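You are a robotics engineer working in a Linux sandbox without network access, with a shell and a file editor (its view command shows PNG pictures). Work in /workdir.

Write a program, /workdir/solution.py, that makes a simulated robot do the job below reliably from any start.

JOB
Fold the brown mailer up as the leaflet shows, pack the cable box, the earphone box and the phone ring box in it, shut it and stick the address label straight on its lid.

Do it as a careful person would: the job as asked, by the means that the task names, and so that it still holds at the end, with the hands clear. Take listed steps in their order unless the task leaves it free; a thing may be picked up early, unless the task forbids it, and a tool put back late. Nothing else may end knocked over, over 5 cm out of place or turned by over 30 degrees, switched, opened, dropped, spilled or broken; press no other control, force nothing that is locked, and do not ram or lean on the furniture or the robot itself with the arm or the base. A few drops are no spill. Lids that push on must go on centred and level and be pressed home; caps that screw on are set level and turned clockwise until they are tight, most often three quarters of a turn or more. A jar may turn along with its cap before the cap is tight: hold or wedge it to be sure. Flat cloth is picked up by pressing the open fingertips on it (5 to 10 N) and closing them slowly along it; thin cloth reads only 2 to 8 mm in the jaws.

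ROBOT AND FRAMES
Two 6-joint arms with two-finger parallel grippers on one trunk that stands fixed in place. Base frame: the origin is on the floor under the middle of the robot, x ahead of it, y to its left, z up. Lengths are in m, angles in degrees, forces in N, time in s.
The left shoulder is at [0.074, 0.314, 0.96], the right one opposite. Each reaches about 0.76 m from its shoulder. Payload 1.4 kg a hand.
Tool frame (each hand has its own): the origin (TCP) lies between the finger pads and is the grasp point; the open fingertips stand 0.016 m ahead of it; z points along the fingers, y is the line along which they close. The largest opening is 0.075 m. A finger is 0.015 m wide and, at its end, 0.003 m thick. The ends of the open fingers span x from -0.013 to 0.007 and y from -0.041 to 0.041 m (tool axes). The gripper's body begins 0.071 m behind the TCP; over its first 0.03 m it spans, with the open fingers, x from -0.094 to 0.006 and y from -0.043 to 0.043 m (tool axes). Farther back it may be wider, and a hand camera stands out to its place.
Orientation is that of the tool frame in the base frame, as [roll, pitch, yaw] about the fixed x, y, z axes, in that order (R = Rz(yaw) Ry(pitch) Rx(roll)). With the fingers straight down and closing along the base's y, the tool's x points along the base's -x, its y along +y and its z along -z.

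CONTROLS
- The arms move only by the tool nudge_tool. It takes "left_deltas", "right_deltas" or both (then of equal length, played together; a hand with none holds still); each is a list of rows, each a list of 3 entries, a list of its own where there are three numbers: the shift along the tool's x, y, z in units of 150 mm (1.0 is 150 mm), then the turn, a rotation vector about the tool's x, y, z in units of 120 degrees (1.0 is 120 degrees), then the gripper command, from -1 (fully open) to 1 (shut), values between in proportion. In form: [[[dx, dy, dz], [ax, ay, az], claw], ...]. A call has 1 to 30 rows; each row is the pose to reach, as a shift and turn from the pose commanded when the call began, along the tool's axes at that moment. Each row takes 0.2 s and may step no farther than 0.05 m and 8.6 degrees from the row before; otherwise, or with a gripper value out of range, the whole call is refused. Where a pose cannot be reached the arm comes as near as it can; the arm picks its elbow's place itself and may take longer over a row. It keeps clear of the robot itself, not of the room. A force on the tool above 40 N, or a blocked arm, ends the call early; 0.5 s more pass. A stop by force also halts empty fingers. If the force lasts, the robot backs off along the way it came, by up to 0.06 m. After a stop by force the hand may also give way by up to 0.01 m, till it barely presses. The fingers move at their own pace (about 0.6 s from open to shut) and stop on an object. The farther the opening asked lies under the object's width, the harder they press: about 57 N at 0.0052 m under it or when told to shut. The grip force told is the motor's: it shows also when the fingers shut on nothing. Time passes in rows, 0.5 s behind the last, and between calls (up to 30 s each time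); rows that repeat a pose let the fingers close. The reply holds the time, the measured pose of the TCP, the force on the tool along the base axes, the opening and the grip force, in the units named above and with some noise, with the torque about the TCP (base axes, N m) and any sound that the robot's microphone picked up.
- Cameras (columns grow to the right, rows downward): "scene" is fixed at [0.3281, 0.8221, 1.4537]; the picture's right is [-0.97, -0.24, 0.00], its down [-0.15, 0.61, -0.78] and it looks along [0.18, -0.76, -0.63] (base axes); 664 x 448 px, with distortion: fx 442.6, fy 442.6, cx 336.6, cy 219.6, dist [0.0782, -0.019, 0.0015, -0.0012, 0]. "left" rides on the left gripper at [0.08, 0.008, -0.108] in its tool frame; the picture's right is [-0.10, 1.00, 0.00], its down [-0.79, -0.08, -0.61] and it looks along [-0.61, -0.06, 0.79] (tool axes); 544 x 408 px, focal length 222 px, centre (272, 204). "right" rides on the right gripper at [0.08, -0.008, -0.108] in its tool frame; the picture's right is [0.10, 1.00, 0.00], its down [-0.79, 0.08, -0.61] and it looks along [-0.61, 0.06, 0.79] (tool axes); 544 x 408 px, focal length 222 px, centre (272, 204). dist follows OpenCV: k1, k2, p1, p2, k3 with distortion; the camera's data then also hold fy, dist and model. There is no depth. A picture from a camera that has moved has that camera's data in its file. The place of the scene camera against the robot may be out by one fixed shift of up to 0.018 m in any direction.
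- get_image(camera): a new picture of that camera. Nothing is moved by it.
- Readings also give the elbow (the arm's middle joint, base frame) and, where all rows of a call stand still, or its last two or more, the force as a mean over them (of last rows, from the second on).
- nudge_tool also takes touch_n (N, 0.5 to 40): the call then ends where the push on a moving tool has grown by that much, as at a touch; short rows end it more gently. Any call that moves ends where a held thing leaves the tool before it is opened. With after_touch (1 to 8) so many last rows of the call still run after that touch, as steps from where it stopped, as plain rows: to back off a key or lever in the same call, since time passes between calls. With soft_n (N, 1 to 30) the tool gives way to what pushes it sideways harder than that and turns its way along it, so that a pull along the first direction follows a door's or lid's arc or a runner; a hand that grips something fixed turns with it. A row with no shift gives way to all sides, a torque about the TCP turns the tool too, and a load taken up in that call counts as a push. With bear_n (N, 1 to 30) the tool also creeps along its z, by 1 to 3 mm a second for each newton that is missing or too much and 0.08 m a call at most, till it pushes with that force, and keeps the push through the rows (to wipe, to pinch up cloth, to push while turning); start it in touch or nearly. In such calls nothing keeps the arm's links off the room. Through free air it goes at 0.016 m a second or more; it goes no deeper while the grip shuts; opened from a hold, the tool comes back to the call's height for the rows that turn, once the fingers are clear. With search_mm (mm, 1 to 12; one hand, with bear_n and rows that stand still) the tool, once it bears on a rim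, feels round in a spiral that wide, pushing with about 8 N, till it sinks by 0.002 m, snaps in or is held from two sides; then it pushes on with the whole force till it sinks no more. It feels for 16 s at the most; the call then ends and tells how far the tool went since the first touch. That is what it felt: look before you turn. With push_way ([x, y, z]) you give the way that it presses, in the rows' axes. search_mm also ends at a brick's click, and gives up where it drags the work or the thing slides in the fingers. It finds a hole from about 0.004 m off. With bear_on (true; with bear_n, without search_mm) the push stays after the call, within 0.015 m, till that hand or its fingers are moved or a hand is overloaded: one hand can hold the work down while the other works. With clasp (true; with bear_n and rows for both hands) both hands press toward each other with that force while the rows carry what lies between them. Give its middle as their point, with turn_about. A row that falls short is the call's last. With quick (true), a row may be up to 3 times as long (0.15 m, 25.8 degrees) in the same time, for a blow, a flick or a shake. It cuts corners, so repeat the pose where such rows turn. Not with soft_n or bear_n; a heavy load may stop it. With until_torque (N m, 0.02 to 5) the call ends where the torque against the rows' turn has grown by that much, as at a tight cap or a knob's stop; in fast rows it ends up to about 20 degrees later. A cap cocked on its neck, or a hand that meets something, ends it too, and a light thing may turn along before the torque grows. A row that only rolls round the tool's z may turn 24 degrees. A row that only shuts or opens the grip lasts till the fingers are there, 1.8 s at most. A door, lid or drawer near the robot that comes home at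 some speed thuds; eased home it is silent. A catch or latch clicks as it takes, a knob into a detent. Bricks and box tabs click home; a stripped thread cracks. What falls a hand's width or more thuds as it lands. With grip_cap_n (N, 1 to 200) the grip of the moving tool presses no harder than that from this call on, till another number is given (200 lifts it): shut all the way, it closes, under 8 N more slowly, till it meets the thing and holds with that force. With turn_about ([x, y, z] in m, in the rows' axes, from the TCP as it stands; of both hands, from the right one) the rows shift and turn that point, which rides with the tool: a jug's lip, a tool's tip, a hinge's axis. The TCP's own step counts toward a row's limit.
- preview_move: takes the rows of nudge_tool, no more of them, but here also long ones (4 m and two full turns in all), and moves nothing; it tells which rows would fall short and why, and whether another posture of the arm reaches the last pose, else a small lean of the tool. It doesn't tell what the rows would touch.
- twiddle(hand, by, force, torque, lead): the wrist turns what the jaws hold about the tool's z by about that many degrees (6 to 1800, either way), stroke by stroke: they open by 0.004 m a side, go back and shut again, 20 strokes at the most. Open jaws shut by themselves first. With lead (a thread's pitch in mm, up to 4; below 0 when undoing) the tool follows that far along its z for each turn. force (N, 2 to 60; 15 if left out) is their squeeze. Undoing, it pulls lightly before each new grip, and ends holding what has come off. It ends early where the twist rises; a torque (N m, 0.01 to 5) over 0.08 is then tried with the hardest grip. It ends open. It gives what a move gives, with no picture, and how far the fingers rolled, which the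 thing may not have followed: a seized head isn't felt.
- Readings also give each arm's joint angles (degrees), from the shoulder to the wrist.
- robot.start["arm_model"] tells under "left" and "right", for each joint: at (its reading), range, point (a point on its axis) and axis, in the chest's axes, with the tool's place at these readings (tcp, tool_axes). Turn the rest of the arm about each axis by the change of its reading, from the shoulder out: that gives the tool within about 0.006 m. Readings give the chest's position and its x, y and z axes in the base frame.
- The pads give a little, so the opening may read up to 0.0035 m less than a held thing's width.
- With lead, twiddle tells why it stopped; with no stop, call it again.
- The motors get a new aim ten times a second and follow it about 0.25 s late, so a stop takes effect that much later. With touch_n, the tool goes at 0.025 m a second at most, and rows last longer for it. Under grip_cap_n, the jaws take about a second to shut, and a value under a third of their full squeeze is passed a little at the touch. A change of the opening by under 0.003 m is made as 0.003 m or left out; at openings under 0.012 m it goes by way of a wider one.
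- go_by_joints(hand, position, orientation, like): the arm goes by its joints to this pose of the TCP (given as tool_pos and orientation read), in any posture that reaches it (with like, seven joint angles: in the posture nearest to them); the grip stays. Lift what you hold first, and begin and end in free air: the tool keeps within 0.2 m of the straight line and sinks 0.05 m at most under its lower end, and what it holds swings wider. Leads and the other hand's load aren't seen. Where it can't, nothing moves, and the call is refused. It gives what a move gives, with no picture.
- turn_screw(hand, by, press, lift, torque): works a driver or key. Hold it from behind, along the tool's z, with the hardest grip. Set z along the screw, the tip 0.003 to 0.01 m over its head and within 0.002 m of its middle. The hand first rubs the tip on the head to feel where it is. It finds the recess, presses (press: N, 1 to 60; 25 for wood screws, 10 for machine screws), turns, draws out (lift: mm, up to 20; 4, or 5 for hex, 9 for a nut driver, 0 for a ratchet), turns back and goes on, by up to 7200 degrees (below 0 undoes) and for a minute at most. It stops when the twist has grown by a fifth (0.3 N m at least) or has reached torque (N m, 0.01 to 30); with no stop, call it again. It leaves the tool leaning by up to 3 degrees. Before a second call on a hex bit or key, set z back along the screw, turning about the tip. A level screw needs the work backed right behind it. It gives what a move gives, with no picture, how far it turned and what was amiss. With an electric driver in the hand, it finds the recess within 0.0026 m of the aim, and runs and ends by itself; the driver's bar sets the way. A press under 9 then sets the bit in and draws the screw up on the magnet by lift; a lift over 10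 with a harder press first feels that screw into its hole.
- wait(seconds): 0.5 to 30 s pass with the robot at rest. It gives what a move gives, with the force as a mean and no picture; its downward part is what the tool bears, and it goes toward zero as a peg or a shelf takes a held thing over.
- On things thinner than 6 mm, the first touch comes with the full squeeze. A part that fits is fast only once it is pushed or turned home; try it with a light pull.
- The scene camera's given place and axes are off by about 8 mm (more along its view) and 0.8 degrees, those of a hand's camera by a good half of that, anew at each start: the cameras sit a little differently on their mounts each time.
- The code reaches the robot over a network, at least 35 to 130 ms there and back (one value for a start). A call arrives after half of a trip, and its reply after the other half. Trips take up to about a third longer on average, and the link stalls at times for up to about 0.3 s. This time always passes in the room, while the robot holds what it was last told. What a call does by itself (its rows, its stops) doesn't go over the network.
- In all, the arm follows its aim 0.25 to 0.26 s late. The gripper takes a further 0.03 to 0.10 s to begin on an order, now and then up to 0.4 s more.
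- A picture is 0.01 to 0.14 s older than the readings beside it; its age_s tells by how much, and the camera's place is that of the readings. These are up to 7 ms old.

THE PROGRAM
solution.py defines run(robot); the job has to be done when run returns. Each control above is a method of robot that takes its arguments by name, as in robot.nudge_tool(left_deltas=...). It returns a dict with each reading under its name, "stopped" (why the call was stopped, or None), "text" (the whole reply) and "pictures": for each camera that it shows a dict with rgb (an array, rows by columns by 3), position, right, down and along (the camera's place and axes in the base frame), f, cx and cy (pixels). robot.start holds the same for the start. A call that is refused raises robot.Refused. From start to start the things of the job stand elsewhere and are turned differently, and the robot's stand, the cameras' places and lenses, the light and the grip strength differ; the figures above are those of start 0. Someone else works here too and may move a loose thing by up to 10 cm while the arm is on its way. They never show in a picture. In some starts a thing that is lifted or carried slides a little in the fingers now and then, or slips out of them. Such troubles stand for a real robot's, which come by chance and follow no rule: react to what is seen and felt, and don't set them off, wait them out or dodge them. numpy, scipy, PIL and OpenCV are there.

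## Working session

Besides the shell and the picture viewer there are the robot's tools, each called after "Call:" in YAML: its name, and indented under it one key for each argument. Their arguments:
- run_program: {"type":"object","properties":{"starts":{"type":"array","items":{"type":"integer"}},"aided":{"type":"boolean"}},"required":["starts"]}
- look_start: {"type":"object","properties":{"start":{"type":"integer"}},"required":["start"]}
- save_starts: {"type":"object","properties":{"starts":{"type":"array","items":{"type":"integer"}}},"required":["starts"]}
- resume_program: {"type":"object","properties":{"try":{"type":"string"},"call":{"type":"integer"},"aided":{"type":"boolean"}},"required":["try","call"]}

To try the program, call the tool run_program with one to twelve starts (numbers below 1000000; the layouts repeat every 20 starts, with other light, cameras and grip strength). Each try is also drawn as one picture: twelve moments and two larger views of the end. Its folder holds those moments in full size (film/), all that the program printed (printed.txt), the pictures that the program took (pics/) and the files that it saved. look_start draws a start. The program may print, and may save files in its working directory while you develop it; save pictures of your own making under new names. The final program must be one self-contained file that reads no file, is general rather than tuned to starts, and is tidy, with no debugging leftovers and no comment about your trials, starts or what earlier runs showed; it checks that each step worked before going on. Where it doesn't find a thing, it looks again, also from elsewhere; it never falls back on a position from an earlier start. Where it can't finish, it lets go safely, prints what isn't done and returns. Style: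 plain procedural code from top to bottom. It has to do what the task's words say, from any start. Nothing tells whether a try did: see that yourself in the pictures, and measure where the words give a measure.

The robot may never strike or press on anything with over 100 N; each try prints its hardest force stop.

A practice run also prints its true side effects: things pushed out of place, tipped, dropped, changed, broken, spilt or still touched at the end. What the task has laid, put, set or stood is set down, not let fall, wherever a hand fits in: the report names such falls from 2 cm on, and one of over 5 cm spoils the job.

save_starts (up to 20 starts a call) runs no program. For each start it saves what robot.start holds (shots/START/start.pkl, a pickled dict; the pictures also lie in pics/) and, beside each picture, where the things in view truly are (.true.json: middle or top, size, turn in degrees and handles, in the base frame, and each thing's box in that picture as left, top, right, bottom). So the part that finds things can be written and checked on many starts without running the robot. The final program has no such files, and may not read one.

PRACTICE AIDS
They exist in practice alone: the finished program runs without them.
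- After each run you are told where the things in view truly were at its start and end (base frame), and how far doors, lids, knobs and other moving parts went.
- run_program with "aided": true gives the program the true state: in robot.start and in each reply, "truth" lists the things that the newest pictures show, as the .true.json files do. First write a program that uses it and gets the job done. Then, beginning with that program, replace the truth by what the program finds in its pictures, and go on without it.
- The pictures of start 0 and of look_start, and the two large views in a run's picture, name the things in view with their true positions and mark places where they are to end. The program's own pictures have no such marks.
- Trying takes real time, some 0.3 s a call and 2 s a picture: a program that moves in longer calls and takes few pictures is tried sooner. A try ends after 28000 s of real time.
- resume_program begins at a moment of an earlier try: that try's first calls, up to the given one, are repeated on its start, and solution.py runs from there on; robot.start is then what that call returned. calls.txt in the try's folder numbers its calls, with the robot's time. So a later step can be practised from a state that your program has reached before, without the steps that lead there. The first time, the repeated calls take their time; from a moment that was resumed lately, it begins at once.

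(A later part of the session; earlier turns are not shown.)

```bash
cd /workdir && cat steps.py
```

```text
from lib import *
X,Y,Z=np.eye(3)
def pin(h,x,y,R,N,F=(0,0),Mz=0,w=0,high=90):
    """press the fingertips on the card"""
    p=np.array([x,y,3.]); go(h,W(h,p+high*Z-50*R[:,2]*[1,1,0],R,w),W(h,p+12*Z,R),step=40); a=at(h)-p; go(h,W(h,p,R,F=-3*Z),step=4)
    b=at(h)-p; p=at(h); go(h,W(h,p,R,F=(*F,-N),M=Mz*Z),step=12); rep(h,'pin %s %s'%(a.round(),b.round()))
def slide(h,x,y,turn):
    p,R=at(h),ori(h); c0,R0,y0=S.c,S.Rm,yaw(); c1=np.array([x,y,.75]); way=(c1-c0)*1000+(rot(Z,turn)-R0)@p; path=[W(h,p,R,F=-7*Z)]
    for t in np.linspace(0,1,6)[1:]:
        S.c=c0+t*(c1-c0); S.Rm=rot(Z,y0+t*(turn-y0)); path.append(W(h,p,R,F=-7*Z+4*S.Rm.T@way/(np.linalg.norm(way)+3)))
    go(h,*path,step=12); p=at(h); go(h,W(h,p,ori(h),F=-12*Z),step=12); rep(h,'slid')
def unpin(h,up=80):
    p,R=at(h),ori(h); go(h,W(h,p+3*Z,R),W(h,p+up*Z-50*R[:,2]*[1,1,0],R),step=25)
def yaw(): return np.degrees(np.arctan2(S.Rm[1,0],S.Rm[0,0]))
def drag(x,y,turn):
    R={h:mori(45*SG[h],20,0) for h in H}; p={h:np.array([100.*SG[h],10,3]) for h in H}
    move(**{h:[W(h,p[h]+90*Z,R[h],0),W(h,p[h]+12*Z,R[h])] for h in H},step=40)
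    move(**{h:[W(h,p[h],R[h],F=-8*Z)] for h in H},step=4); p={h:at(h) for h in H}
    c0,R0,y0=S.c,S.Rm,yaw(); c1=np.array([x,y,.75]); path={h:[] for h in H}
    way={h:(c1-c0)*1000+(rot(Z,turn)-R0)@p[h] for h in H}
    for t in np.linspace(0,1,6)[1:]:
        S.c=c0+t*(c1-c0); S.Rm=rot(Z,y0+t*(turn-y0))
        for h in H: path[h].append(W(h,p[h],R[h],F=-8*Z+4.5*S.Rm.T@way[h]/(np.linalg.norm(way[h])+3)))
    move(**path,step=12); rep('left'); rep('right'); move(**{h:[W(h,at(h)+3*Z,R[h]),W(h,at(h)+90*Z,R[h])] for h in H},step=25); park(*H); look(); rep('right','dragged')
def catch(h,edge,inw,R,w,tip,pre,gap=7):
    """plant the tip outside an edge and load it against the edge; returns the table's level"""
    edge=np.array([*edge,0.]); inw=np.array([*inw,0.]); p=edge-gap*inw
    go(h,W(h,p+70*Z,R,w,tip),W(h,p+9*Z,R,w,tip),step=40); go(h,W(h,p-4*Z,R,w,tip),step=4); edge[2]=at(h,tip)[2] if not D.dry else 3
    C=compliance(h,edge,R,tip); go(h,W(h,edge,R,w,tip,inw*pre-Z*(C[2]@inw*pre+3)/C[2,2]),step=8); rep(h,'catch',tip)
    return edge[2]
def spring(a): return np.clip(np.minimum(a,20+.23*(a-20)),0,40)
def square(): calibrate(D.key); park(*H); look(); drag(.335,-.04,-90); print(S.c)
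def hold(h,spots,N,F,path,states,Mz=0,ww=0,high=90,heads=(0,45,90)):
    """pin the card at one of the spots, clear of the other hand's path and of the card's states"""
    others=shapes(OTHER[h],path,ww); states=[frames(**{**S.a,**a}) for a in states]
    skip=[n for n in box.PAN if all(F_[n][0][2,2]>.98 and abs(F_[n][1][2])<8 for F_ in states)]
    R=lambda o:mori(o[1]*SG[h],o[2],o[3]*SG[h])
    o=best([o for o in itertools.product(spots,heads,(5,15,25,35),(0,-15,15,30)) if o[3]==0 or o[0][2:]==(0,)],lambda o:room(h,W(h,(*o[0][:2],3),R(o),F=(*F,-N)),(*o[0],75)[2],others,states,skip),'pin')
    pin(h,*o[0][:2],R(o),N,F,Mz,(*o[0],75)[2],high)
def chain(a): return dict(bw=a,lid=min(9,.55*a),tuck=0)
def tuckarc(a,R,w,pre,t,dz=0,x=72.5,z=1.5):
    p=on('tuck',x,228,z,**chain(a)); r=p-[x,51.5,1.5]
    return W('right',p+dz*Z,R,w,fA(w),-pre*X+t*np.cross(X,r)/np.linalg.norm(r))
def backarc(a,f): return touch('right','tuck',(45,228),chain(a) if f else dict(bw=a),mori(0,np.clip(20-a/5,-5,20),50),f,side=-f*X)
def tucklift(pre=5.5):
    h='right'; w=60; A=fA(w); p0=best((10,15,20,25,30),lambda p:room(h,tuckarc(0,mori(0,p,8),w,pre,0),w)[:1]+[60-p]); R=lambda a:mori(0,p0+min(a,22),8); angs=range(5,31,5)
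    hold('left',[(-45,38)],30,(pre/2,0),[tuckarc(a,R(a),w,pre,.5) for a in(0,30)],[chain(30)],-.5,60,heads=(0,))
    z0=catch(h,(72.5,228),(-1,0),R(0),w,A,pre); go(h,tuckarc(0,R(0),w,pre,0,z0-1.5),step=5)
    go(h,*[tuckarc(a,R(a),w,pre,.5,z0-1.5) for a in angs],step=25); rest(10); snap('scene'); rep(h,'up',A)
    go(h,tuckarc(30,R(30),w,-5,0)); unpin('left'); look('scene','right',bw=15); rep(h,'off',A)
def tuckpush():
    h='right'; a0=S.a['bw']; p=on('tuck',0,228,**S.a)*[1,1,0]+2*Z; R=mori(0,20-a0/5,50); go(h,W(h,p+[100,0,70],R,0))
    hold('left',[(-65,0,55)],24,(0,1),[backarc(a,1) for a in(50,78)],[chain(80)])
    go(h,W(h,p+[88,0,0],R),W(h,p+[48,0,0],R),step=12); rep(h,'in')
    go(h,*[backarc(a,1) for a in np.linspace(a0+12,78,6)],step=25); rest(10); snap('scene'); rep(h,'held')
    go(h,*[backarc(a,0) for a in(60,45,28)],step=40); unpin('left'); look('scene','right',bw=48); rep(h,'off')
def backfold():
    h='right'; hold('left',[(-175,10),(-190,10)],22,(0,1),[backarc(136,1)],[chain(a) for a in(90,110,125,137)],.1,heads=(90,))
    go(h,*[backarc(a,1) for a in np.linspace(S.a['bw'],136,7)],step=30); rest(15); snap('scene'); rep(h,'held')
    go(h,*[backarc(a,0) for a in(115,90,62)],step=40); go(h,W(h,at(h)+[70,0,0],ori(h))); look('scene','right',bw=78); rep(h,'off')
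def backpress():
    h='right'; R=mori(30,0,30); hold('left',[(-175,0),(-190,0)],24,(0,0),[backarc(130,1),wallhold(h)],[chain(a) for a in(90,110,125,137,155)],0,heads=(90,))
    S.a['fw']=65; wallfree(h); look('scene','right',fw=55); rep(h,'free'); a0=S.a['bw']-10
    down=[touch(h,n,(30,v),dict(bw=a),R,f,side=.4*f*rot(X,a)@-Y) for n,v,a,f in(('tuck',228,128,1),('lid',180,129,1),('lid',135,130,1.2),('bw',90,131,2))]
    p=on('tuck',45,228,bw=a0); go(h,W(h,(160,20,170),mori(0,15,40),0),W(h,p+[70,8,0],mori(0,10,50)),backarc(a0,0))
    go(h,*[backarc(a,1) for a in np.linspace(a0+12,120,5)],step=30); go(h,*down,step=15)
    go(h,*[touch(h,'bw',(30,96),dict(bw=a),R,f) for a,f in((140,6),(150,14),(156,22))],step=8); rest(3); snap('scene'); rep(h,'pressed'); rest(22); snap('scene'); rep(h,'held')
    go(h,*down[::-1],*[backarc(a,0) for a in(115,95,80)],step=25); go(h,W(h,at(h)+[80,0,0],ori(h))); look('scene','right',bw=95); rep(h,'off')
def touch(h,n,xy,a,R,f,w=0,tip=TIP,gap=0,flat=0,side=0,face=1):
    """command that lays the fingers against the outside of panel n at angles a and pushes with f"""
    Rn,t=frames(**{**S.a,**a})[n]; away=-face*Rn[:,2]*[1,1,1-flat]; away/=np.linalg.norm(away)
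    p=Rn@(*xy,0)+t+np.arange(50)[:,None]*away; P=box.fingers(w); P=P[P[:,1]*tip[1]>=0]
    Q=(p[:,None]+(P-tip)@R.T-t)@Rn; k=np.argmin(((face*(Q[...,2]-1.5)>-1.5)&(box.outside(Q,n)<0)).any(1))
    return W(h,p[k]+gap*away,R,w,tip,face*f*Rn[:,2]+side)

def rock():
    h='right'; unpin('left'); park('left'); a0=S.a['bw']+.7*S.a['lid']; R=lambda a:mori(0,np.interp(a,(35,85),(28,14)),0)
    def arc(a,v,gap=0):
        wp=touch(h,'tuck',(0,v),dict(bw=a,lid=0),R(a),0,60,gap=gap,face=-1); check(a,h,wp,60,rock=a0-a); return wp
    go(h,W(h,(120,-20,225),mori(0,14,25),60),arc(a0+8,262,35),arc(a0+8,243,5))
    go(h,*[arc(a,np.interp(a,(30,a0),(220,240))) for a in np.linspace(a0,30,6)],step=12)
    snap('scene'); rep(h,'rocked'); go(h,W(h,at(h)+[40,0,110],R(30)),W(h,(150,0,250),mori(60,20,0))); look('scene','right',rock=75); rep(h,'over')
def wallhold(h,w=0,F=(0,0,0),back=0,**a):
    """hand on the front wall, near its own end"""
    s=SG[h]; p,R=held('fw',50*s,-96,-90+38*s,s,**{**S.a,**a}); wp=W(h,p-back*R[:,2],R,w,GP,F); check(a,h,wp,w,**a); return wp
def wallgrip(h):
    go(h,wallhold(h,50,back=75),wallhold(h,50),step=25); go(h,*[wallhold(h,0)]*3); rep(h,'grip',GP)
def wallfree(h): go(h,*[wallhold(h,40)]*2,wallhold(h,40,back=75),step=20)
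def frontfold():
    h='right'; wallgrip(h)
    go(h,wallhold(h,rock=58),step=15); c0,c1=S.c,np.array([.385,S.c[1],.75]); y0=yaw()
    for r,f,t in((50,14,0),(40,32,.1),(30,48,.35),(20,64,.6),(10,80,.85),(0,100,1)):
        S.c=c0+t*(c1-c0); S.Rm=rot(Z,y0+t*(-90-y0)); go(h,wallhold(h,F=-1.5*Z,rock=r,fw=f),step=12)
    S.a.update(rock=0,fw=100); rest(3); c=S.c; look('scene','right'); rep(h,'down %s'%(S.c-c),GP)
def frontpush():
    h='right'; R=mori(90,20,-20)
    def arc(a,f,gap=0):
        wp=touch(h,'fw',(10,-92),dict(fw=a),R,f,gap=gap); check(a,h,wp,0,fw=a); return wp
    a0=S.a['fw']; go(h,W(h,(170,-30,180),mori(45,15,20)),W(h,(10,-115,85),R,0),arc(a0,0,14),step=15)
    go(h,*[arc(a,3+a/45) for a in np.linspace(a0+10,135,7)],step=10)
    rest(10); snap('scene'); rep(h,'held'); go(h,*[arc(a,0) for a in(115,90,60)],step=15); go(h,W(h,at(h)+70*Z,R)); unpin('left'); park('left'); look(fw=89); rep(h,'off')
def ear(h,end):
    s=SG[h]; n=h[0]+end+'e'; y=75 if end=='b' else -75
    T=np.array([(-44,0,5,48),(0,0,8,48),(45,10,32,45),(90,28,32,45),(130,15,38,42),(160,0,38,40)] if end=='b' else [(0,-30,15,30),(45,-18,28,33),(90,0,30,32)])
    def R(a): head,pitch,lean=[np.interp(a,T[:,0],c) for c in T.T[1:]]; return mori(-s*head,pitch,s*lean)
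    def arc(a,f,gap=0):
        wp=touch(h,n,(116*s,y),{n:a},R(a),f,gap=gap); check((n,a),h,wp,0,**{n:a}); return wp
    a0=S.a[n]; wp=arc(a0,0,12); p=S.Rm.T@((wp[3][0]-S.c)*1000+wp[3][1]@TIP)
    go(h,W(h,p+[75*s,0,70],R(a0),0),wp,step=25)
    go(h,*[arc(a,np.interp(a,(90,160),(2,4))) for a in np.linspace(a0+10,166,12)],step=12); snap('scene',h); rep(h,n); rest(10)
    go(h,*[arc(a,0) for a in(130,100,75)],step=15); p=at(h); go(h,W(h,p+[45*s,-15,70],ori(h))); S.a[n]=92; snap('scene',h); rep(h,'off')
def nudge(h):
    s=SG[h]; R=mori(0,10,50*s)
    def arc(a,gap=0):
        wp=touch(h,h[0]+'wing',(103*s,178),dict(bw=a),R,.5*(gap==0),gap=gap); check(a,h,wp,0,bw=a); return wp
    p=on(h[0]+'wing',103*s,178,bw=60); go(h,W(h,(170*s,0,130),R),W(h,p+[65*s,0,10],R),arc(60),*[arc(a) for a in(75,88,100)],step=20)
    go(h,arc(90),arc(78),step=12); go(h,W(h,at(h)+[70*s,0,20],R)); snap('scene'); rep(h,'nudged')
def ears(h):
    o=OTHER[h]; S.watch=(); look(); wallgrip(o)
    if h=='right': wallfree(h)
    f=82 if h=='left' else 90; go(o,wallhold(o,F=-2*Z,fw=f)); look('scene',fw=f); ear(h,'b'); look('scene',h); ear(h,'f')
def crease(h):
    o=OTHER[h]; s=SG[h]; n=h[0]+'ow'; park(h); f=82 if h=='left' else 90
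    go(o,*[wallhold(o,F=-1.5*Z,roll=k*s,fw=f,**{n:k}) for k in(10,20,30,40)],step=12); rest(10); snap('scene'); rep(o,'rolled',GP)
    go(o,*[wallhold(o,F=-2*Z,roll=k*s,fw=f if k else 91,**{n:22}) for k in(28,15,0)],step=15); look('scene',h,fw=90,**{n:22}); rep(o,'level',GP)
def carry(o,x,y):
    go(o,wallhold(o,up=6)); S.c=np.array([x,y,.75]); S.Rm=rot(Z,-90); go(o,wallhold(o,up=6),wallhold(o,F=-2*Z),step=15); look('scene',OTHER[o]); rep(o,'carried',GP)
def sidelift(h):
    if h=='right': carry('left',.385,.03)
    s=SG[h]; n=h[0]; a0=S.a[n+'ow']; R=lambda a:mori(0,np.interp(a,(20,70),(10,33)),s*np.interp(a,(20,90),(48,20))); inner=fB if s>0 else fA
    def arc(a,f,w):
        wp=touch(h,n+'iw',(187*s,-8),{n+'ow':a},R(a),f,w,inner(w)); check(a,h,wp,w,**{n+'ow':a}); return wp
    p=on(n+'iw',187*s,-8,**S.a); go(h,W(h,p+[42*s,0,90],R(a0),0),W(h,(p[0]+42*s,-8,max(p[2]-22,6)),R(a0)),W(h,(p[0],-8,max(p[2]-22,6)),R(a0)),step=25)
    go(h,*[arc(a,1,0) for a in np.linspace(a0+8,55,4)],*[arc(a,1,w) for a,w in((61,14),(67,25),(73,36),(78,46),(83,56),(88,66))],step=15); S.a[n+'ow']=88; snap('scene',h); rep(h,'up',inner(66))
def sideroll(h):
    s=SG[h]; n=h[0]; o=OTHER[h]; inner=fB if s>0 else fA; S.watch=(n+'ow',n+'wt',n+'iw','bw','fw',n+'be',n+'fe')
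    w=66; path=[]
    for b in(10,25,40,60,80,95):
        a={n+'ow':90,n+'wt':b*.7,n+'iw':b*.3}
        wp=touch(h,n+'iw',(187*s,-5),a,mori(0,33,s*np.interp(b,(20,90),(20,10))),2.5,w,inner(w)); check((b,w),h,wp,w,**a); path.append(wp)
    go(h,*path,step=10)
    snap('scene',o); rep(h,b,inner(w))
    wps=[W(h,(x*s,-5,z),mori(0,33,s*np.interp(z,(40,55),(0,10))),w,inner(w),(-s,0,-fz)) for x,z,w,fz in((55,55,38,4),(62,48,29,5),(63,36,28,5),(62,22,29,4),(62,16,29,3))]
    go(h,*[wp for wp in wps for _ in(0,1)],step=6); snap('scene'); rep(h,'under',inner(29)); R=mori(0,33,0)
    go(h,*[W(h,((90-w/2)*s,-5,z),R,w,F=f*Z) for w,z,f in((22,17,-1),(16,19,0),(0,22,0)) for _ in(0,1)]); snap('scene'); rep(h,'near')
    p=np.array([85*s,-5,22]); go(h,*[W(h,p,R,0)]*2); snap('scene'); rep(h,'pinch')
    if not D.dry and not 6<S.read[h+'_gripper_width']*1000<13: raise Trouble('no double wall')
    for f in(0,20):
        go(h,W(h,p,R,F=-f*Z),step=6,grip_cap_n=7); snap('scene'); rep(h,(f,S.read[h+'_finger_force']))
    p=at(h); go(h,W(h,p,R),W(h,p,R,40),W(h,p,R,40),grip_cap_n=200); snap('scene',h,o); rep(h,'opened'); S.a.update({n+'ow':90,n+'wt':90,n+'iw':90}); S.watch=()
    if not D.dry and S.truth[n+'ow']['now']<86: raise Trouble('not locked')
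def step(f,*a):
    g=lambda:f(*a); g.__name__=' '.join([f.__name__,*a]); return g
def side(h): return [step(f,h) for f in(ears,crease,sidelift,sideroll,toppress)]
def letgo(): unpin('left'); park('left'); look()
def toppress(h):
    s=SG[h]; n=h[0]; o=OTHER[h]; S.watch=(n+'ow',n+'wt',n+'iw','bw','fw',n+'be',n+'fe')
    go(h,W(h,(80*s,-15,90),mori(0,28,10*s),40)); look('scene',h,o)
    R=mori(0,25,45*s); go(h,W(h,(76*s,-10,75),R,0))
    for f in(3,8):
        go(h,W(h,(76*s,-10,54),R,0,F=(0,0,-f)),step=6); rest(1); snap('scene'); rep(h,f)
    go(h,W(h,(90*s,-10,90),R,0)); snap('scene',o,h); rep(h,'off')

def pick(name):
    h='left'; R=mori(0,28,0); p=np.array([0,3,10.])
    def frame(y): S.Rm=rot(Z,y); return [min(room(h,W(h,(0,3,z),R),62)[:2]) for z in(9,100)]
    for _ in range(4):
        t=S.truth[name]; S.c=np.array(t['centre'][:2]+[.75]); wd=t['size'][1]*1000; frame(best((t['yaw']-90,t['yaw']+90),frame,'pick'))
        high=W(h,p+30*Z-70*R[:,2],R,None); go(h,high[:2]+(wd+22,high[3]),step=40); go(h,W(h,p+30*Z,R),step=20); snap(h)
        if np.linalg.norm(np.array(S.truth[name]['centre'])-t['centre'])>.003: go(h,high); continue
        go(h,W(h,p,R),step=8); go(h,*[W(h,p,R,0)]*2,grip_cap_n=12); low=at(h)[2]; go(h,W(h,p+30*Z,R),high,step=25); snap(h,'scene'); rep(h,'lifted')
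        if D.dry or S.read[h+'_gripper_width']>.03: return low,wd
def pack(name,x,lean):
    h='left'; S.watch=('bw','fw')
    if name=='cable box': wallfree(h); park(*H); look()
    home=S.c,S.Rm; low,wd=pick(name); S.c,S.Rm=home; R=mori(0,28,lean); p=np.array([x,7,low+abs(lean)/3]); u=np.array([np.tan(np.radians(lean)),0,1])
    go(h,W(h,(-230,-30,130),mori(0,20,0)),W(h,(x,-30,125),R),step=40); look('scene',h)
    go(h,W(h,p+70*u-10*Y,R),step=20); go(h,W(h,p+12*u,R),W(h,p,R),step=10); snap(h); rep(h,'down')
    go(h,*[W(h,p,R,wd+6)]*2,W(h,p+20*u,R),W(h,p+110*u-35*Y,R),step=20,grip_cap_n=200); look('scene',h); t=S.truth[name]
    print('  placed',S.Rm.T@(np.array(t['centre'])-S.c)*1000,t['yaw']-yaw(),t['tilt']); rep(h,'off'); go(h,W(h,(-230,-30,130),mori(0,20,0)),step=40)
def lidhold(w=0,back=0,F=(0,0,0),M=(0,0,0)):
    h='right'; p,R=held('lid',52,190,45,-1,**S.a); wp=W(h,p-back*R[:,2],R,w,GP,F,M); check(back,h,wp,w); return wp
def wingpinch():
    h='left'; o='right'; S.watch=('bw','lid','tuck','lwing','rwing'); look('scene',h); w=60
    go(o,lidhold(50,110),step=40); go(o,lidhold(50),step=20); go(o,*[lidhold()]*3); look('scene',h); rep(o,'lid held',GP)
    R=lambda a:mori(-90,np.interp(a,(60,140),(45,55)),0)
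    def arc(a,f,gap=0):
        wp=touch(h,'lwing',(-112,160),dict(lwing=a),R(a),f,w,fA(w),gap); check(a,h,wp,w,lwing=a); return wp
    go(h,W(h,(-200,40,150),R(0),w,fA(w)),W(h,(-170,75,125),R(0),w,fA(w)),arc(0,0,12),step=30)
    for A in((15,30,45),(60,75,90),(105,120,140)):
        go(h,*[arc(a,np.interp(a,(0,140),(2,3))) for a in A],step=12); snap('scene'); rep(h,A[-1],fA(w))
    if not D.dry and S.truth['lwing']['now']<110: raise Trouble('wing')
    p=on('lid',-60,152,3,**S.a); check('pinch',h,W(h,p,R(140)),6,lwing=178)
    go(h,*[W(h,p+[w/6,0,0],R(140),w) for w in(45,30,30,18,18,0,0,0)],step=10); S.a['lwing']=175; snap('scene',h); rep(h,'pinched')
    go(o,*[lidhold(40)]*2,lidhold(40,110),step=20); look('scene',o)
def flap():
    h='right'; R=lambda a:mori(0,np.interp(a,(0,70,100,130,160),(-5,-5,10,28,40)),50)
    def arc(a,f,gap=0):
        wp=touch(h,'tuck',(15,241),dict(tuck=a),R(a),f,gap=gap); check(a,h,wp,0,tuck=a); return wp
    go(h,W(h,(130,75,200),R(0),0),W(h,(40,72,192),R(0)),arc(0,0,14),step=30)
    for A in((10,22,34,46),(60,75,90),(105,120,135),(150,168)):
        go(h,*[arc(a,np.interp(a,(0,165),(3,4.5))) for a in A],step=12); snap('scene'); rep(h,A[-1])
    if not D.dry and S.truth['tuck']['now']<130: raise Trouble('flap')
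    rest(12)
    go(h,*[arc(a,0) for a in(135,105,80)],step=15); go(h,W(h,at(h)+[100,0,20],ori(h))); look('scene',h,tuck=97); rep(h,'off')
def wing():
    h='right'; T=np.array([(0,0,3,50),(45,10,15,50),(90,20,25,52),(130,10,36,55),(160,0,40,55)])
    R=lambda a:mori(*[np.interp(a,T[:,0],c) for c in T.T[1:]]*np.array([-1,1,1]))
    def arc(a,f,gap=0):
        wp=touch(h,'rwing',(112,156),dict(rwing=a),R(a),f,gap=gap); check(a,h,wp,0,rwing=a); return wp
    go(h,W(h,(170,60,150),R(0)),arc(0,0,14),step=30)
    go(h,*[arc(a,np.interp(a,(0,165),(2.2,3.5))) for a in np.linspace(10,166,12)],step=12); snap('scene',h); rep(h,'folded'); rest(10)
    if not D.dry and S.truth['rwing']['now']<130: raise Trouble('wing')
    go(h,*[arc(a,0) for a in(130,100,75)],step=15); go(h,W(h,at(h)+[50,-15,40],ori(h))); S.a['rwing']=95
    h='left'; p,R=at(h),ori(h); go(h,*[W(h,p,R,30)]*2,W(h,p+[-20,-8,5],R,60),W(h,p+[-70,-8,35],R),step=10); look(lwing=100); rep(h,'off')
def shut():
    A,B='left','right'; RA=mori(-100,55,0); RB=mori(90,55,-30)
    def top(a,f,gap=0,v=195):
        wp=touch(A,'lid',(-4,v),dict(lid=a),RA,f,gap=gap); check(('A',a),A,wp,0,lid=a); return wp
    def front(y,z,**a):
        wp=W(B,(8,y,z),RB,0); check(('B',y,z),B,wp,0,**a); return wp
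    go(B,W(B,(100,-90,130),RB,0),front(-75,60),front(-57,42),step=25)
    go(A,W(A,(-130,60,190),RA,0),W(A,(-40,75,185),RA),top(0,0,12),step=30); go(A,*[top(a,.8) for a in np.linspace(8,50,5)],step=12); snap('scene',A,B); rep(A,'half')
    go(B,front(-66,45,lid=50),front(-66,72,lid=50),front(-46,70,lid=50,tuck=114),step=8); snap('scene',A,B); rep(B,'guide')
    go(A,*[top(a,1.2) for a in(56,62,67)],step=6); snap('scene',A,B); rep(A,'in')
    go(B,front(-75,80,lid=67),W(B,(100,-90,130),RB),step=20); snap('scene',A,B); rep(A,'free')
    go(A,*[top(a,f) for a,f in((75,2),(82,3),(88,5),(90,8))],step=6); snap('scene'); rep(A,'down'); go(A,top(91,16),step=6); rest(3); snap('scene'); rep(A,'pressed')
    go(A,top(90,0),W(A,at(A)+[-30,0,80],RA),step=10); rest(5); look(lid=90); rep(A,'off')
def packing(): return [step(lambda a=a:pack(*a)) for a in(('cable box',-46,10),('earphone box',45,-10),('phone ring box',-1,0))]
```

```bash
cd /workdir && cat box.py kin.py geo.py cal.py; cat solution.py; cat dr.sh
```

```text
import numpy as np
from kin import rot
def mirror(P): return P+[(-x,y) for x,y in P[::-1]]
PAN={'base':(None,None,None,mirror([(88.3,-51.5),(88.3,51.5)])),
 'fw':('base',(0,-51.5),(-1,0),mirror([(85,-51.5),(85,-109.5)])),
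 'bw':('base',(0,51.5),(1,0),mirror([(85,51.5),(85,109.3)])),
 'lid':('bw',(0,109.3),(1,0),mirror([(77,109.3),(77,209)])),
 'tuck':('lid',(0,209),(1,0),mirror([(73.3,209),(72,243),(66,256),(52,261.5)]))}
for s,n in((1,'r'),(-1,'l')):
    ear=[(85,108),(105.6,106),(131.3,91.8),(132.5,60.5),(128,54.5),(85,54.5)]
    PAN[n+'be']=('bw',(85*s,0),(0,-s),[(x*s,y) for x,y in ear])
    PAN[n+'fe']=('fw',(85*s,0),(0,-s),[(x*s,-y) for x,y in ear])
    PAN[n+'ow']=('base',(88.3*s,0),(0,-s),[(88.3*s,-53.2),(146.4*s,-53.2),(146.4*s,53.2),(88.3*s,53.2)])
    PAN[n+'wt']=(n+'ow',(146.4*s,0),(0,-s),[(146.4*s,-49),(153.1*s,-49),(153.1*s,49),(146.4*s,49)])
    PAN[n+'iw']=(n+'wt',(153.1*s,0),(0,-s),[(153.1*s,-49),(208.6*s,-46.6),(208.6*s,46.6),(153.1*s,49)])
    PAN[n+'wing']=('lid',(76.8*s,0),(0,-s),[(x*s,y) for x,y in[(76.8,203),(126,186.6),(126.5,154.5),(112,135),(99,120.5),(86,113),(76.8,111.5)]])
def frames(**a):
    r=rot((-1,0,0),a.get('rock',0)); p=np.array([0,51.5,1.5]); t=p-r@p
    k=a.get('roll',0); q=rot((0,1,0),k); p=np.array([88.3*np.sign(k),0,1.5])
    F={'base':(q@r,q@(t-p)+p+(0,0,a.get('up',0)))}
    for n,(par,p,ax,_) in PAN.items():
        if par:
            r=rot((*ax,0),a.get(n,0)); p=np.array((*p,1.5)); R,t=F[par]; F[n]=(R@r,R@(p-r@p)+t)
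    return F
def on(n,x,y,z=1.5,**a):
    R,t=frames(**a)[n]; return R@np.array((x,y,z),float)+t
def grid(x0,x1,y0,y1,z0,z1,s=9):
    ax=[np.linspace(a,b,int(abs(b-a)/s)+2) for a,b in((x0,x1),(y0,y1),(z0,z1))]
    P=np.stack(np.meshgrid(*ax,indexing='ij'),-1); m=np.ones(P.shape[:3],bool); m[1:-1,1:-1,1:-1]=False
    return P[m]
FZ=np.array([16,13,10,5,-1,-8,-15.5,-24,-33,-43,-53,-70]);FX=np.array([1,-1.5,-6.9,-11.4,-16.8,-23,-29,-36,-44,-53,-62,-80]);FT=np.array([3.2,3.2,3.3,3.6,4.3,5.2,7,10.5,14.5,18.5,22,24])
FING=np.array([(x,y,z) for z,x0,t in zip(FZ,FX,FT) for x in np.linspace(x0,6.5,int((6.5-x0)/7)+2) for y in(0,t*(0.35+0.65*(x-x0)/(6.5-x0)))])
FINE=np.array([(x,y,z) for z in np.arange(16,-70,-2.5) for x0,t in[(np.interp(-z,-FZ,FX),np.interp(-z,-FZ,FT))] for x in np.linspace(x0,6.5,int((6.5-x0)/4)+2) for y in(0,t*(0.35+0.65*(x-x0)/(6.5-x0)))])
def fingers(w): return np.vstack([FINE*[1,-1,1]-[0,w/2,0],FINE+[0,w/2,0]])
def outside(Q,n):
    V=np.array(PAN[n][3]); E=np.roll(V,-1,0)-V
    N=E[:,::-1]*[1,-1]/np.linalg.norm(E,axis=1)[:,None]; N*=np.sign(((V-V.mean(0))*N).sum(1))[:,None]
    return (Q[...,:2]@N.T-(V*N).sum(1)).max(-1)
BULK=np.vstack([grid(-96,8,-44,44,-103,-70),grid(-74,-14,-28,28,-190,-100),grid(62,100,-28,12,-140,-88),grid(0,70,-16,6,-125,-105)])
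def cloud(h,w):
    """finger A, finger B, bulk (tool frame, mm)"""
    return FING*[1,-1,1]-[0,w/2,0],FING+[0,w/2,0],BULK*[1,1 if h=='right' else -1,1]
def pdist(P,n,F):
    R,t=F[n]; Q=(P-t)@R; V=np.array(PAN[n][3]); E=np.roll(V,-1,0)-V
    N=E[:,::-1]*[1,-1]/np.linalg.norm(E,axis=1)[:,None]; N*=np.sign(((V-V.mean(0))*N).sum(1))[:,None]
    d=(Q[:,:2]@N.T-(V*N).sum(1)).max(1)
    return np.hypot(np.maximum(d,0),Q[:,2]-1.5)-1.5
def clear(P,F,skip=()):
    return min((pdist(P,n,F).min(),n) for n in PAN if n not in skip)
def held(n,x,y,az,cam=1,**a):
    """tool pose gripping panel n at flat (x,y); az: flat direction from the grip to the hand's body; cam: side of the camera"""
    b=np.array([np.cos(np.radians(az)),np.sin(np.radians(az)),0]); z=-b; xt=cam*np.cross([0,0,1],b)
    R,t=frames(**a)[n]; return R@np.array((x,y,1.5))+t,R@np.array([xt,np.cross(z,xt),z]).T

def sheet(F,skip=()):
    """points spread over the panels"""
    out=[]
    for n,(R,t) in F.items():
        if n not in skip: out.append(PTS[n]@R.T+t)
    return np.vstack(out)
def spread(n):
    V=np.array(PAN[n][3]); G=np.stack(np.meshgrid(*[np.linspace(a,b,int((b-a)/14)+2) for a,b in zip(V.min(0),V.max(0))]),-1).reshape(-1,2)
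    P=np.vstack([G[outside(G,n)<.1],V,(V+np.roll(V,1,0))/2]); return np.c_[P,np.full(len(P),1.5)]
PTS={n:spread(n) for n in PAN}
import numpy as np
from scipy.spatial.transform import Rotation as Rot
def rpy(o): return Rot.from_euler('xyz',o,degrees=True).as_matrix()
def rot(axis,deg):
    a=np.array(axis,float); a/=np.linalg.norm(a); t=np.radians(deg)
    K=np.array([[0,-a[2],a[1]],[a[2],0,-a[0]],[-a[1],a[0],0]])
    return np.eye(3)+np.sin(t)*K+(1-np.cos(t))*K@K
J=[0,1,3,4,5,6]
class Arm:
    def __init__(s,start,h):
        m=start['arm_model'][h]; c=np.array(start['chest position'])
        s.at=np.array(m['at'])[J]; s.rng=np.array(m['range'])[J]
        s.pt=np.array(m['point'])[J]+c; s.ax=np.array(m['axis'])[J]; s.ax/=np.linalg.norm(s.ax,axis=1)[:,None]
        s.tcp=np.array(m['tcp'])+c; U,_,V=np.linalg.svd(np.array(m['tool_axes']).T); s.R=U@V
    def fk(s,q,full=False):
        R=np.eye(3);t=np.zeros(3);P=[];A=[]
        for i in range(6):
            P.append(R@s.pt[i]+t);A.append(R@s.ax[i])
            r=rot(s.ax[i],q[i]-s.at[i]); t=R@(s.pt[i]-r@s.pt[i])+t; R=R@r
        p=R@s.tcp+t
        if full: return p,R@s.R,np.array(P),np.array(A)
        return p,R@s.R
    def ik(s,p,R,q0=None,it=60,margin=0):
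        q=np.array(s.at if q0 is None else q0,float)
        for k in range(it):
            pp,RR,P,A=s.fk(q,True)
            e=np.r_[p-pp,0.2*Rot.from_matrix(R@RR.T).as_rotvec()]
            if np.linalg.norm(e)<1e-4: break
            Jm=np.vstack([np.cross(A,pp-P).T,0.2*A.T])
            dq=np.degrees(np.linalg.solve(Jm.T@Jm+1e-5*np.eye(6),Jm.T@e))
            dq*=min(1,15/max(abs(dq)))
            q=np.clip(q+dq,s.rng[:,0]+margin,s.rng[:,1]-margin)
        return q,np.linalg.norm(e)
    def slack(s,q): return np.minimum(q-s.rng[:,0],s.rng[:,1]-q)

LO=np.array([-148,-88,2,-88,2,-118.]);HI=np.array([173,118,175,88,178,118.])
def aik(h,p,R):
    """analytic IK, elbow up, wrist not flipped. returns q or None"""
    sg=1 if h=='right' else -1
    W=np.array(p)-0.044*R[:,0]-0.1663*R[:,2]-np.array([0.06,-0.3*sg,0.96])
    a=np.arctan2(W[1],W[0]); u=np.array([np.cos(a),np.sin(a),0]); n=np.array([-u[1],u[0],0]); z=R[:,2]
    d=z-n*(z@n)
    d/=np.linalg.norm(d)+1e-12
    a5=np.cross(d,n)
    w=W-0.074*d; r,hh=w@u-0.02,w[2]
    L1,L2=0.264,np.hypot(0.245,0.06); D=np.hypot(r,hh)
    if D>=L1+L2: return None
    q2=np.pi/2-np.arctan2(hh,r)-np.arccos(np.clip((L1*L1+D*D-L2*L2)/(2*L1*D),-1,1))
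    e=np.array([r-L1*np.sin(q2),hh-L1*np.cos(q2)])
    f=-np.arctan2(e[1],e[0])+np.arctan2(0.06,0.245)   # pitch down of forearm
    q3=f-q2+np.pi/2
    q4=np.arctan2(-d[2],d@u)-f
    q4=(q4+np.pi)%(2*np.pi)-np.pi
    q5=np.pi/2-sg*np.arcsin(np.clip(z@n,-1,1))
    x0=-a5; y0=np.cross(z,x0)
    q6=sg*np.arctan2(R[:,0]@y0,R[:,0]@x0)
    return np.degrees([sg*a,q2,q3,q4,q5,q6])
def slack(h,p,R):
    q=aik(h,p,R)
    return -99 if q is None else np.minimum(q-LO,HI-q).min()
import numpy as np
from cal import *
BOX=np.array([(0,-15,8,-42,42,-10,16),(0,-50,8,-52,52,-40,-10),(0,-92,8,-62,62,-72,-48),(0,-96,8,-44,44,-103,-70),(0,-74,-14,-28,28,-190,-100),(0,62,100,-28,12,-140,-88),(0,0,70,-16,6,-125,-105),
 (1,-28,45,-26,26,-26,26),(2,-25,103,-28,28,-25,88),(3,0,280,-38,40,25,95)],float)
def boxes(h,p,R,w=75):
    """centre, axes, half sizes (mm) of an arm's parts"""
    q=aik(h,p,R); p,R,P,A,F=fk(h,q,True); m=np.diag([1,1 if h=='right' else -1,1])
    Fr=[(R@m,p),(F[4][0]@m,P[4]),(F[3][0]@m,P[3]),(F[2][0]@m,P[2])]
    x=BOX[:,1:].reshape(-1,3,2).copy(); x[:3,1]-=np.array([-1,1])*(75-w)/2
    A=np.array([Fr[int(k)][0] for k in BOX[:,0]]); c=np.einsum('kij,kj->ki',A,x.mean(2))+1000*np.array([Fr[int(k)][1] for k in BOX[:,0]])
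    return c,A,(x[...,1]-x[...,0])/2
def sat(a,b,full=False):
    RA,RB=a[1][:,None],b[1][None]; Z=np.zeros((len(a[0]),len(b[0]),3))
    ax=np.stack([RA[...,i]+Z for i in range(3)]+[RB[...,i]+Z for i in range(3)]+[np.cross(RA[...,i],RB[...,j]) for i in range(3) for j in range(3)],-2)
    n=np.linalg.norm(ax,axis=-1,keepdims=True); ax=np.where(n>1e-3,ax/(n+1e-9),ax[...,:1,:])
    s=abs((ax@(a[0][:,None]-b[0])[...,None])[...,0])-(abs(ax@RA)*a[2][:,None,None]).sum(-1)-(abs(ax@RB)*b[2][None,:,None]).sum(-1)
    return s.max(2) if full else s.max(2).min()
def aabb(*L):
    x=np.array(L,float).reshape(-1,3,2); return x.mean(2),np.tile(np.eye(3),(len(x),1,1)),(x[...,1]-x[...,0])/2
BODY=aabb((-100,156,-500,500,740,850),(0,135,-365,-235,740,1000),(0,135,235,365,740,1000))
TABLE=aabb((150,1000,-900,900,700,750))
def sub(b,sl): return tuple(x[sl] for x in b)
def place(c,yaw,p,R,tip):
    Rm=rot([0,0,1],yaw); Rw=Rm@R
    return np.array([c[0],c[1],.75])+Rm@(np.array(p)/1000.)-Rw@np.array(tip),Rw
KJ=np.array([80,80,80,10,10,10.])
def compliance(h,p,R,tip):
    _,_,P,A,_=fk(h,aik(h,p,R),True); Jm=np.cross(A,p+R@np.array(tip)-P).T; return 1000*(Jm/KJ)@Jm.T
import numpy as np, cv2
from kin import *
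from scipy.optimize import least_squares
from scipy.ndimage import gaussian_filter1d, map_coordinates, gaussian_filter
OUT=np.array([[6.4, 39.59, 11.15], [6.47, 40.38, 6.3], [6.54, 41.45, 0.24], [6.64, 42.59, -7.03], [6.75, 44.42, -15.51], [6.86, 47.96, -24.0], [6.99, 51.89, -33.69], [7.12, 55.89, -43.39], [7.24, 59.57, -53.08]])/1000
INN=np.array([[3.72, 37.33, 14.79], [-1.47, 36.63, 12.97], [-6.88, 36.64, 9.94], [-11.42, 36.76, 5.09], [-16.8, 36.76, -0.97], [-23.0, 37.11, -8.24], [-29.21, 37.46, -15.51], [-36.24, 37.87, -24.0], [-43.89, 38.38, -32.48]])/1000
def nominal(h):
    sg=1 if h=='right' else -1
    r=np.array([0.0974*sg,0.9952,0]); r/=np.linalg.norm(r); a=np.array([-0.6093,0.0596*sg,0.7908]); a-=r*(a@r); a/=np.linalg.norm(a)
    return np.array([0.0798,-0.008*sg,-0.1078]),np.array([r,np.cross(a,r),a]).T
def mount(h,rgb):
    p,R=nominal(h); g=gaussian_filter(rgb[...,0].astype(float)**0.7,0.7)
    t=np.linspace(0,8,25); P=[];S=[]
    for s in(1,-1):
        for c,k in((OUT,s),(INN,-s)):
            P.append(np.array([np.interp(t,np.arange(9),c[:,i]) for i in range(3)]).T*[1,s,1]-[0,.00046,0]); S.append(k)
    P=np.array(P);S=np.array(S)
    def pr(x):
        c=(P-p-x[:3])@(Rot.from_rotvec(x[3:]).as_matrix()@R); return c[...,:2]/c[...,2:]*222.2+[271.5,203.5]
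    d=np.gradient(pr(np.zeros(6)),axis=1); d/=np.linalg.norm(d,axis=2)[...,None]; N=d[...,::-1]*[1,-1]*S[:,None,None]
    at=lambda U:map_coordinates(g,[U[...,1],U[...,0]],order=1)
    best=(-1e9,)
    for dz in(-.009,-.0045,0,.0045,.009):
        for a in np.arange(-.01,.0101,.001):
            for b in np.arange(-.01,.0101,.001):
                x=np.r_[R@[a,b,dz],0,0,0]; U=pr(x); sc=np.clip(at(U+1.5*N)-at(U-1.5*N),-5,5).sum()
                if sc>best[0]: best=(sc,x)
    x=best[1]
    for r in(3,2,2):
        U=pr(x); t=np.arange(-r,r+.01,.25); d=gaussian_filter1d(at(U[:,:,None]+t[:,None]*N[:,:,None]),2,axis=2,order=1)
        k=d[...,1:-1].argmax(2)[...,None]+1; a,b,c=[np.take_along_axis(d,k+i,2)[...,0] for i in(-1,0,1)]
        Q=U+N*(t[k[...,0]]+.25*np.clip(.5*(a-c)/(a-2*b+c-1e-9),-1,1))[...,None]; w=np.clip(b/.6,0,1)
        x=least_squares(lambda x:np.r_[(((pr(x)-Q)*N).sum(2)*w/.3).ravel(),x[:3]/.004,x[3:]/.003],x,loss='soft_l1',x_scale=.001).x
    return p+x[:3],Rot.from_rotvec(x[3:]).as_matrix()@R,x
L=[]
for s in(1,-1):
    L+=[((s*.0883,-.048),(s*.0883,-.015)),((s*.0883,.015),(s*.0883,.048)),((s*.14975,-.045),(s*.14975,.045)),((s*.085,.058),(s*.085,.105)),((s*.085,-.058),(s*.085,-.105)),((s*.0768,.115),(s*.0768,.2)),((-.075,s*.0515),(0,s*.0515)),((0,s*.0515),(.075,s*.0515)),((0,.1093),(s*.07,.1093)),((0,.209),(s*.07,.209))]
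def pin(P,p,R):
    c=(P-p)@R; return c[...,:2]/np.maximum(c[...,2:],1e-3)*222.2+[271.5,203.5]
def crease_obs(rgb,p,R,c,Rm,rng):
    rgb=rgb.astype(float); g=np.log(rgb.mean(2)+5); red=cv2.GaussianBlur((rgb[...,0]-rgb[...,2])/(rgb.sum(2)+5),(0,0),1.5); obs=[]
    for a,b in L:
        a=np.r_[a,.003];b=np.r_[b,.003];d=b-a;l=np.linalg.norm(d);d/=l;n=np.array([-d[1],d[0],0])
        k=max(1,int(l/0.016))
        for j in range(k):
            u=(j+np.linspace(0,1,12))*l/k; v=np.arange(-rng-.006,rng+.006,.0004)
            uv=pin((a+u[:,None,None]*d+v[None,:,None]*n)@Rm.T+c,p,R)
            if uv.min()<2 or uv[...,0].max()>541 or uv[...,1].max()>405: continue
            if map_coordinates(red,[uv[...,1],uv[...,0]],order=1)[:,15:-15].mean(0).min()<0.05: continue
            pr=map_coordinates(g,[uv[...,1],uv[...,0]],order=1).mean(0)
            r=gaussian_filter1d(pr,10)-gaussian_filter1d(pr,5); i=15+np.argmax(r[15:-15])
            if r[i]<0.006: continue
            P0=a+u.mean()*d; obs.append((P0@Rm.T+c,Rm@n,pin((P0+v[i]*n)@Rm.T+c,p,R)))
    return tuple(map(np.array,zip(*obs))) if len(obs)>8 else None
def crease_res(ob,p,R):
    P0,N,Q=ob; ray=np.c_[(Q-[271.5,203.5])/222.2,np.ones(len(Q))]@R.T
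    return ((p+ray*((P0[:,2]-p[2])/ray[:,2])[:,None]-P0)*N).sum(1)*1000
AX=np.array([[0,0,1.],[0,1,0],[0,1,0],[0,1,0],[0,0,-1],[1,0,0]])
PT=np.array([[.06,0,.919],[.08,0,.96],[.08,0,1.224],[.325,0,1.284],[.399,0,1.284],[.434,0,1.284]])
Q0=np.array([0,0,90,0,90,0.])
def fk(h,q,full=False):
    sg=1 if h=='right' else -1; R=np.eye(3);t=np.zeros(3);P=[];A=[];F=[]
    for i in range(6):
        ax=AX[i]*(sg if i in(0,4,5) else 1); P.append(R@PT[i]+t);A.append(R@ax)
        r=rot(ax,q[i]-Q0[i]); t=R@(PT[i]-r@PT[i])+t; R=R@r; F.append((R,t))
    o=np.array([0,-.3*sg,0]); p=R@[.5653,0,1.24]+t+o; RR=R@np.array([[0,0,1],[0,1,0],[-1,0,0.]])
    return (p,RR,np.array(P)+o,np.array(A),[(R,t+o) for R,t in F]) if full else (p,RR)
COM=np.array([[.07,0,.95],[.08,0,1.09],[.2,0,1.275],[.385,0,1.32],[.42,0,1.284],[.47,0,1.28]]);MASS=np.array([.1,1.4,1.0,.47,.4,.7])
def torque(h,q):
    p,R,P,A,F=fk(h,q,True); C=np.array([R@c+t for (R,t),c in zip(F,COM)])
    return np.array([A[i]@np.cross(C[i:]-P[i],MASS[i:,None]*[0,0,-9.81]).sum(0) for i in range(6)])
def qof(read,h): return aik(h,np.array(read[h+'_tool_pos']),rpy(read[h+'_orientation']))
import sys; sys.path.insert(0,'/workdir')
from steps import *
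def run(robot): runsteps(robot,'10',[square,tucklift,tuckpush,backfold,rock,frontfold,backpress,frontpush]+side('left')+side('right')+packing()+[wingpinch,flap,wing,shut])
python3 dry.py $1 $2 | awk '{ if ($0 ~ /slack/) { for(i=1;i<=NF;i++){ if(($i=="slack"||$i=="body"||$i=="hands"||$i=="table"||$i=="card") && $(i+1)+0<'${3:-8}') {print; break} } } else print }'
```

```bash
cd /workdir && ls runs | tail -5; cat runs/069_start10/printed.txt | tail -20; cat last.py; python3 last.py 069; cat dry.py; ls runs/069_start10 runs/069_start10/film
```

```text
065_start10
066_start10
067_start10
068_start10
069_start10
resumed /workdir/st/10_600.00.pkl 600.0
== before flap call 384
46 r 19 47 184 F 1 3 0 w0.0 | -1 -3 1 -89 0 | bw=90 lwing=172 tuck=7
90 r 23 49 164 F 1 6 5 w0.0 | -1 -5 2 -91 0 | bw=90 lwing=172 tuck=7
135 r 32 76 174 F 4 4 7 w0.0 | -2 -5 1 -91 0 | bw=90 lwing=172 tuck=7
168 r 34 92 181 F 5 2 4 w0.0 | -4 -4 2 -90 0 | bw=90 lwing=172 tuck=7
TROUBLE flap
import pickle,cv2,numpy as np,sys,glob
d=glob.glob('runs/%s_*'%sys.argv[1])[0]; Sh=pickle.load(open(d+'/shots.pkl','rb'))
def im(s):
    a=s['pic']['rgb'][...,::-1]
    if s['cam']=='scene':
        p=s['pic']; v=s['c']+[0,0,.08]-np.array(p['position']); u=int(p['cx']+p['f']*(v@p['right'])/(v@p['along'])); w=int(p['cy']+p['f']*(v@p['down'])/(v@p['along']))
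        a=cv2.getRectSubPix(np.ascontiguousarray(a),(240,180),(u,w))
    a=cv2.resize(a,(480,360),interpolation=cv2.INTER_CUBIC); a=(255*(a/255.)**.7).astype(np.uint8); cv2.putText(a,'%s %.1f'%(s['cam'],s['read']['clock']),(3,14),0,.5,(0,255,255)); return a
if len(sys.argv)<3: print([(i,s['cam'][0],s['read']['clock']) for i,s in enumerate(Sh)][-40:]); sys.exit()
I=[im(Sh[int(k)]) for k in sys.argv[2:]]; n=3 if len(I)!=4 else 2
while len(I)%n and len(I)>n: I.append(I[0]*0)
cv2.imwrite('v/a.png',np.vstack([np.hstack(I[i:i+n]) for i in range(0,len(I),n)]))
[(0, 's', 607.2), (1, 's', 609.0), (2, 's', 611.0), (3, 's', 612.5), (4, 's', 612.5), (5, 'l', 612.5), (6, 'r', 612.5)]
import sys,pickle,json,lib,solution
from lib import *
class Mock: pass
m=Mock(); m.start=pickle.load(open('shots/%s/start.pkl'%sys.argv[1],'rb')); m.start['truth']=sum([json.load(open(f))['things'] for f in glob.glob('shots/%s/pics/*.true.json'%sys.argv[1])],[])
if len(sys.argv)>2:
    m.start['clock']=float(sys.argv[2]); lib.note=lambda r:0
D.dry=True; lib.dump=lambda:0; solution.run(m)
runs/069_start10:
calls.txt
film
film.png
pics
printed.txt
shots.pkl
solution.py

runs/069_start10/film:
00_500s.png
01_526s.png
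02_555s.png
03_555s.png
04_584s.png
05_607s.png
06_609s.png
07_611s.png
08_613s.png
09_613s.png
10_613s.png
11_613s.png
```

```bash
cd /workdir && python3 last.py 069 0 1 2 4 5 6
```

```text
(no output)
```

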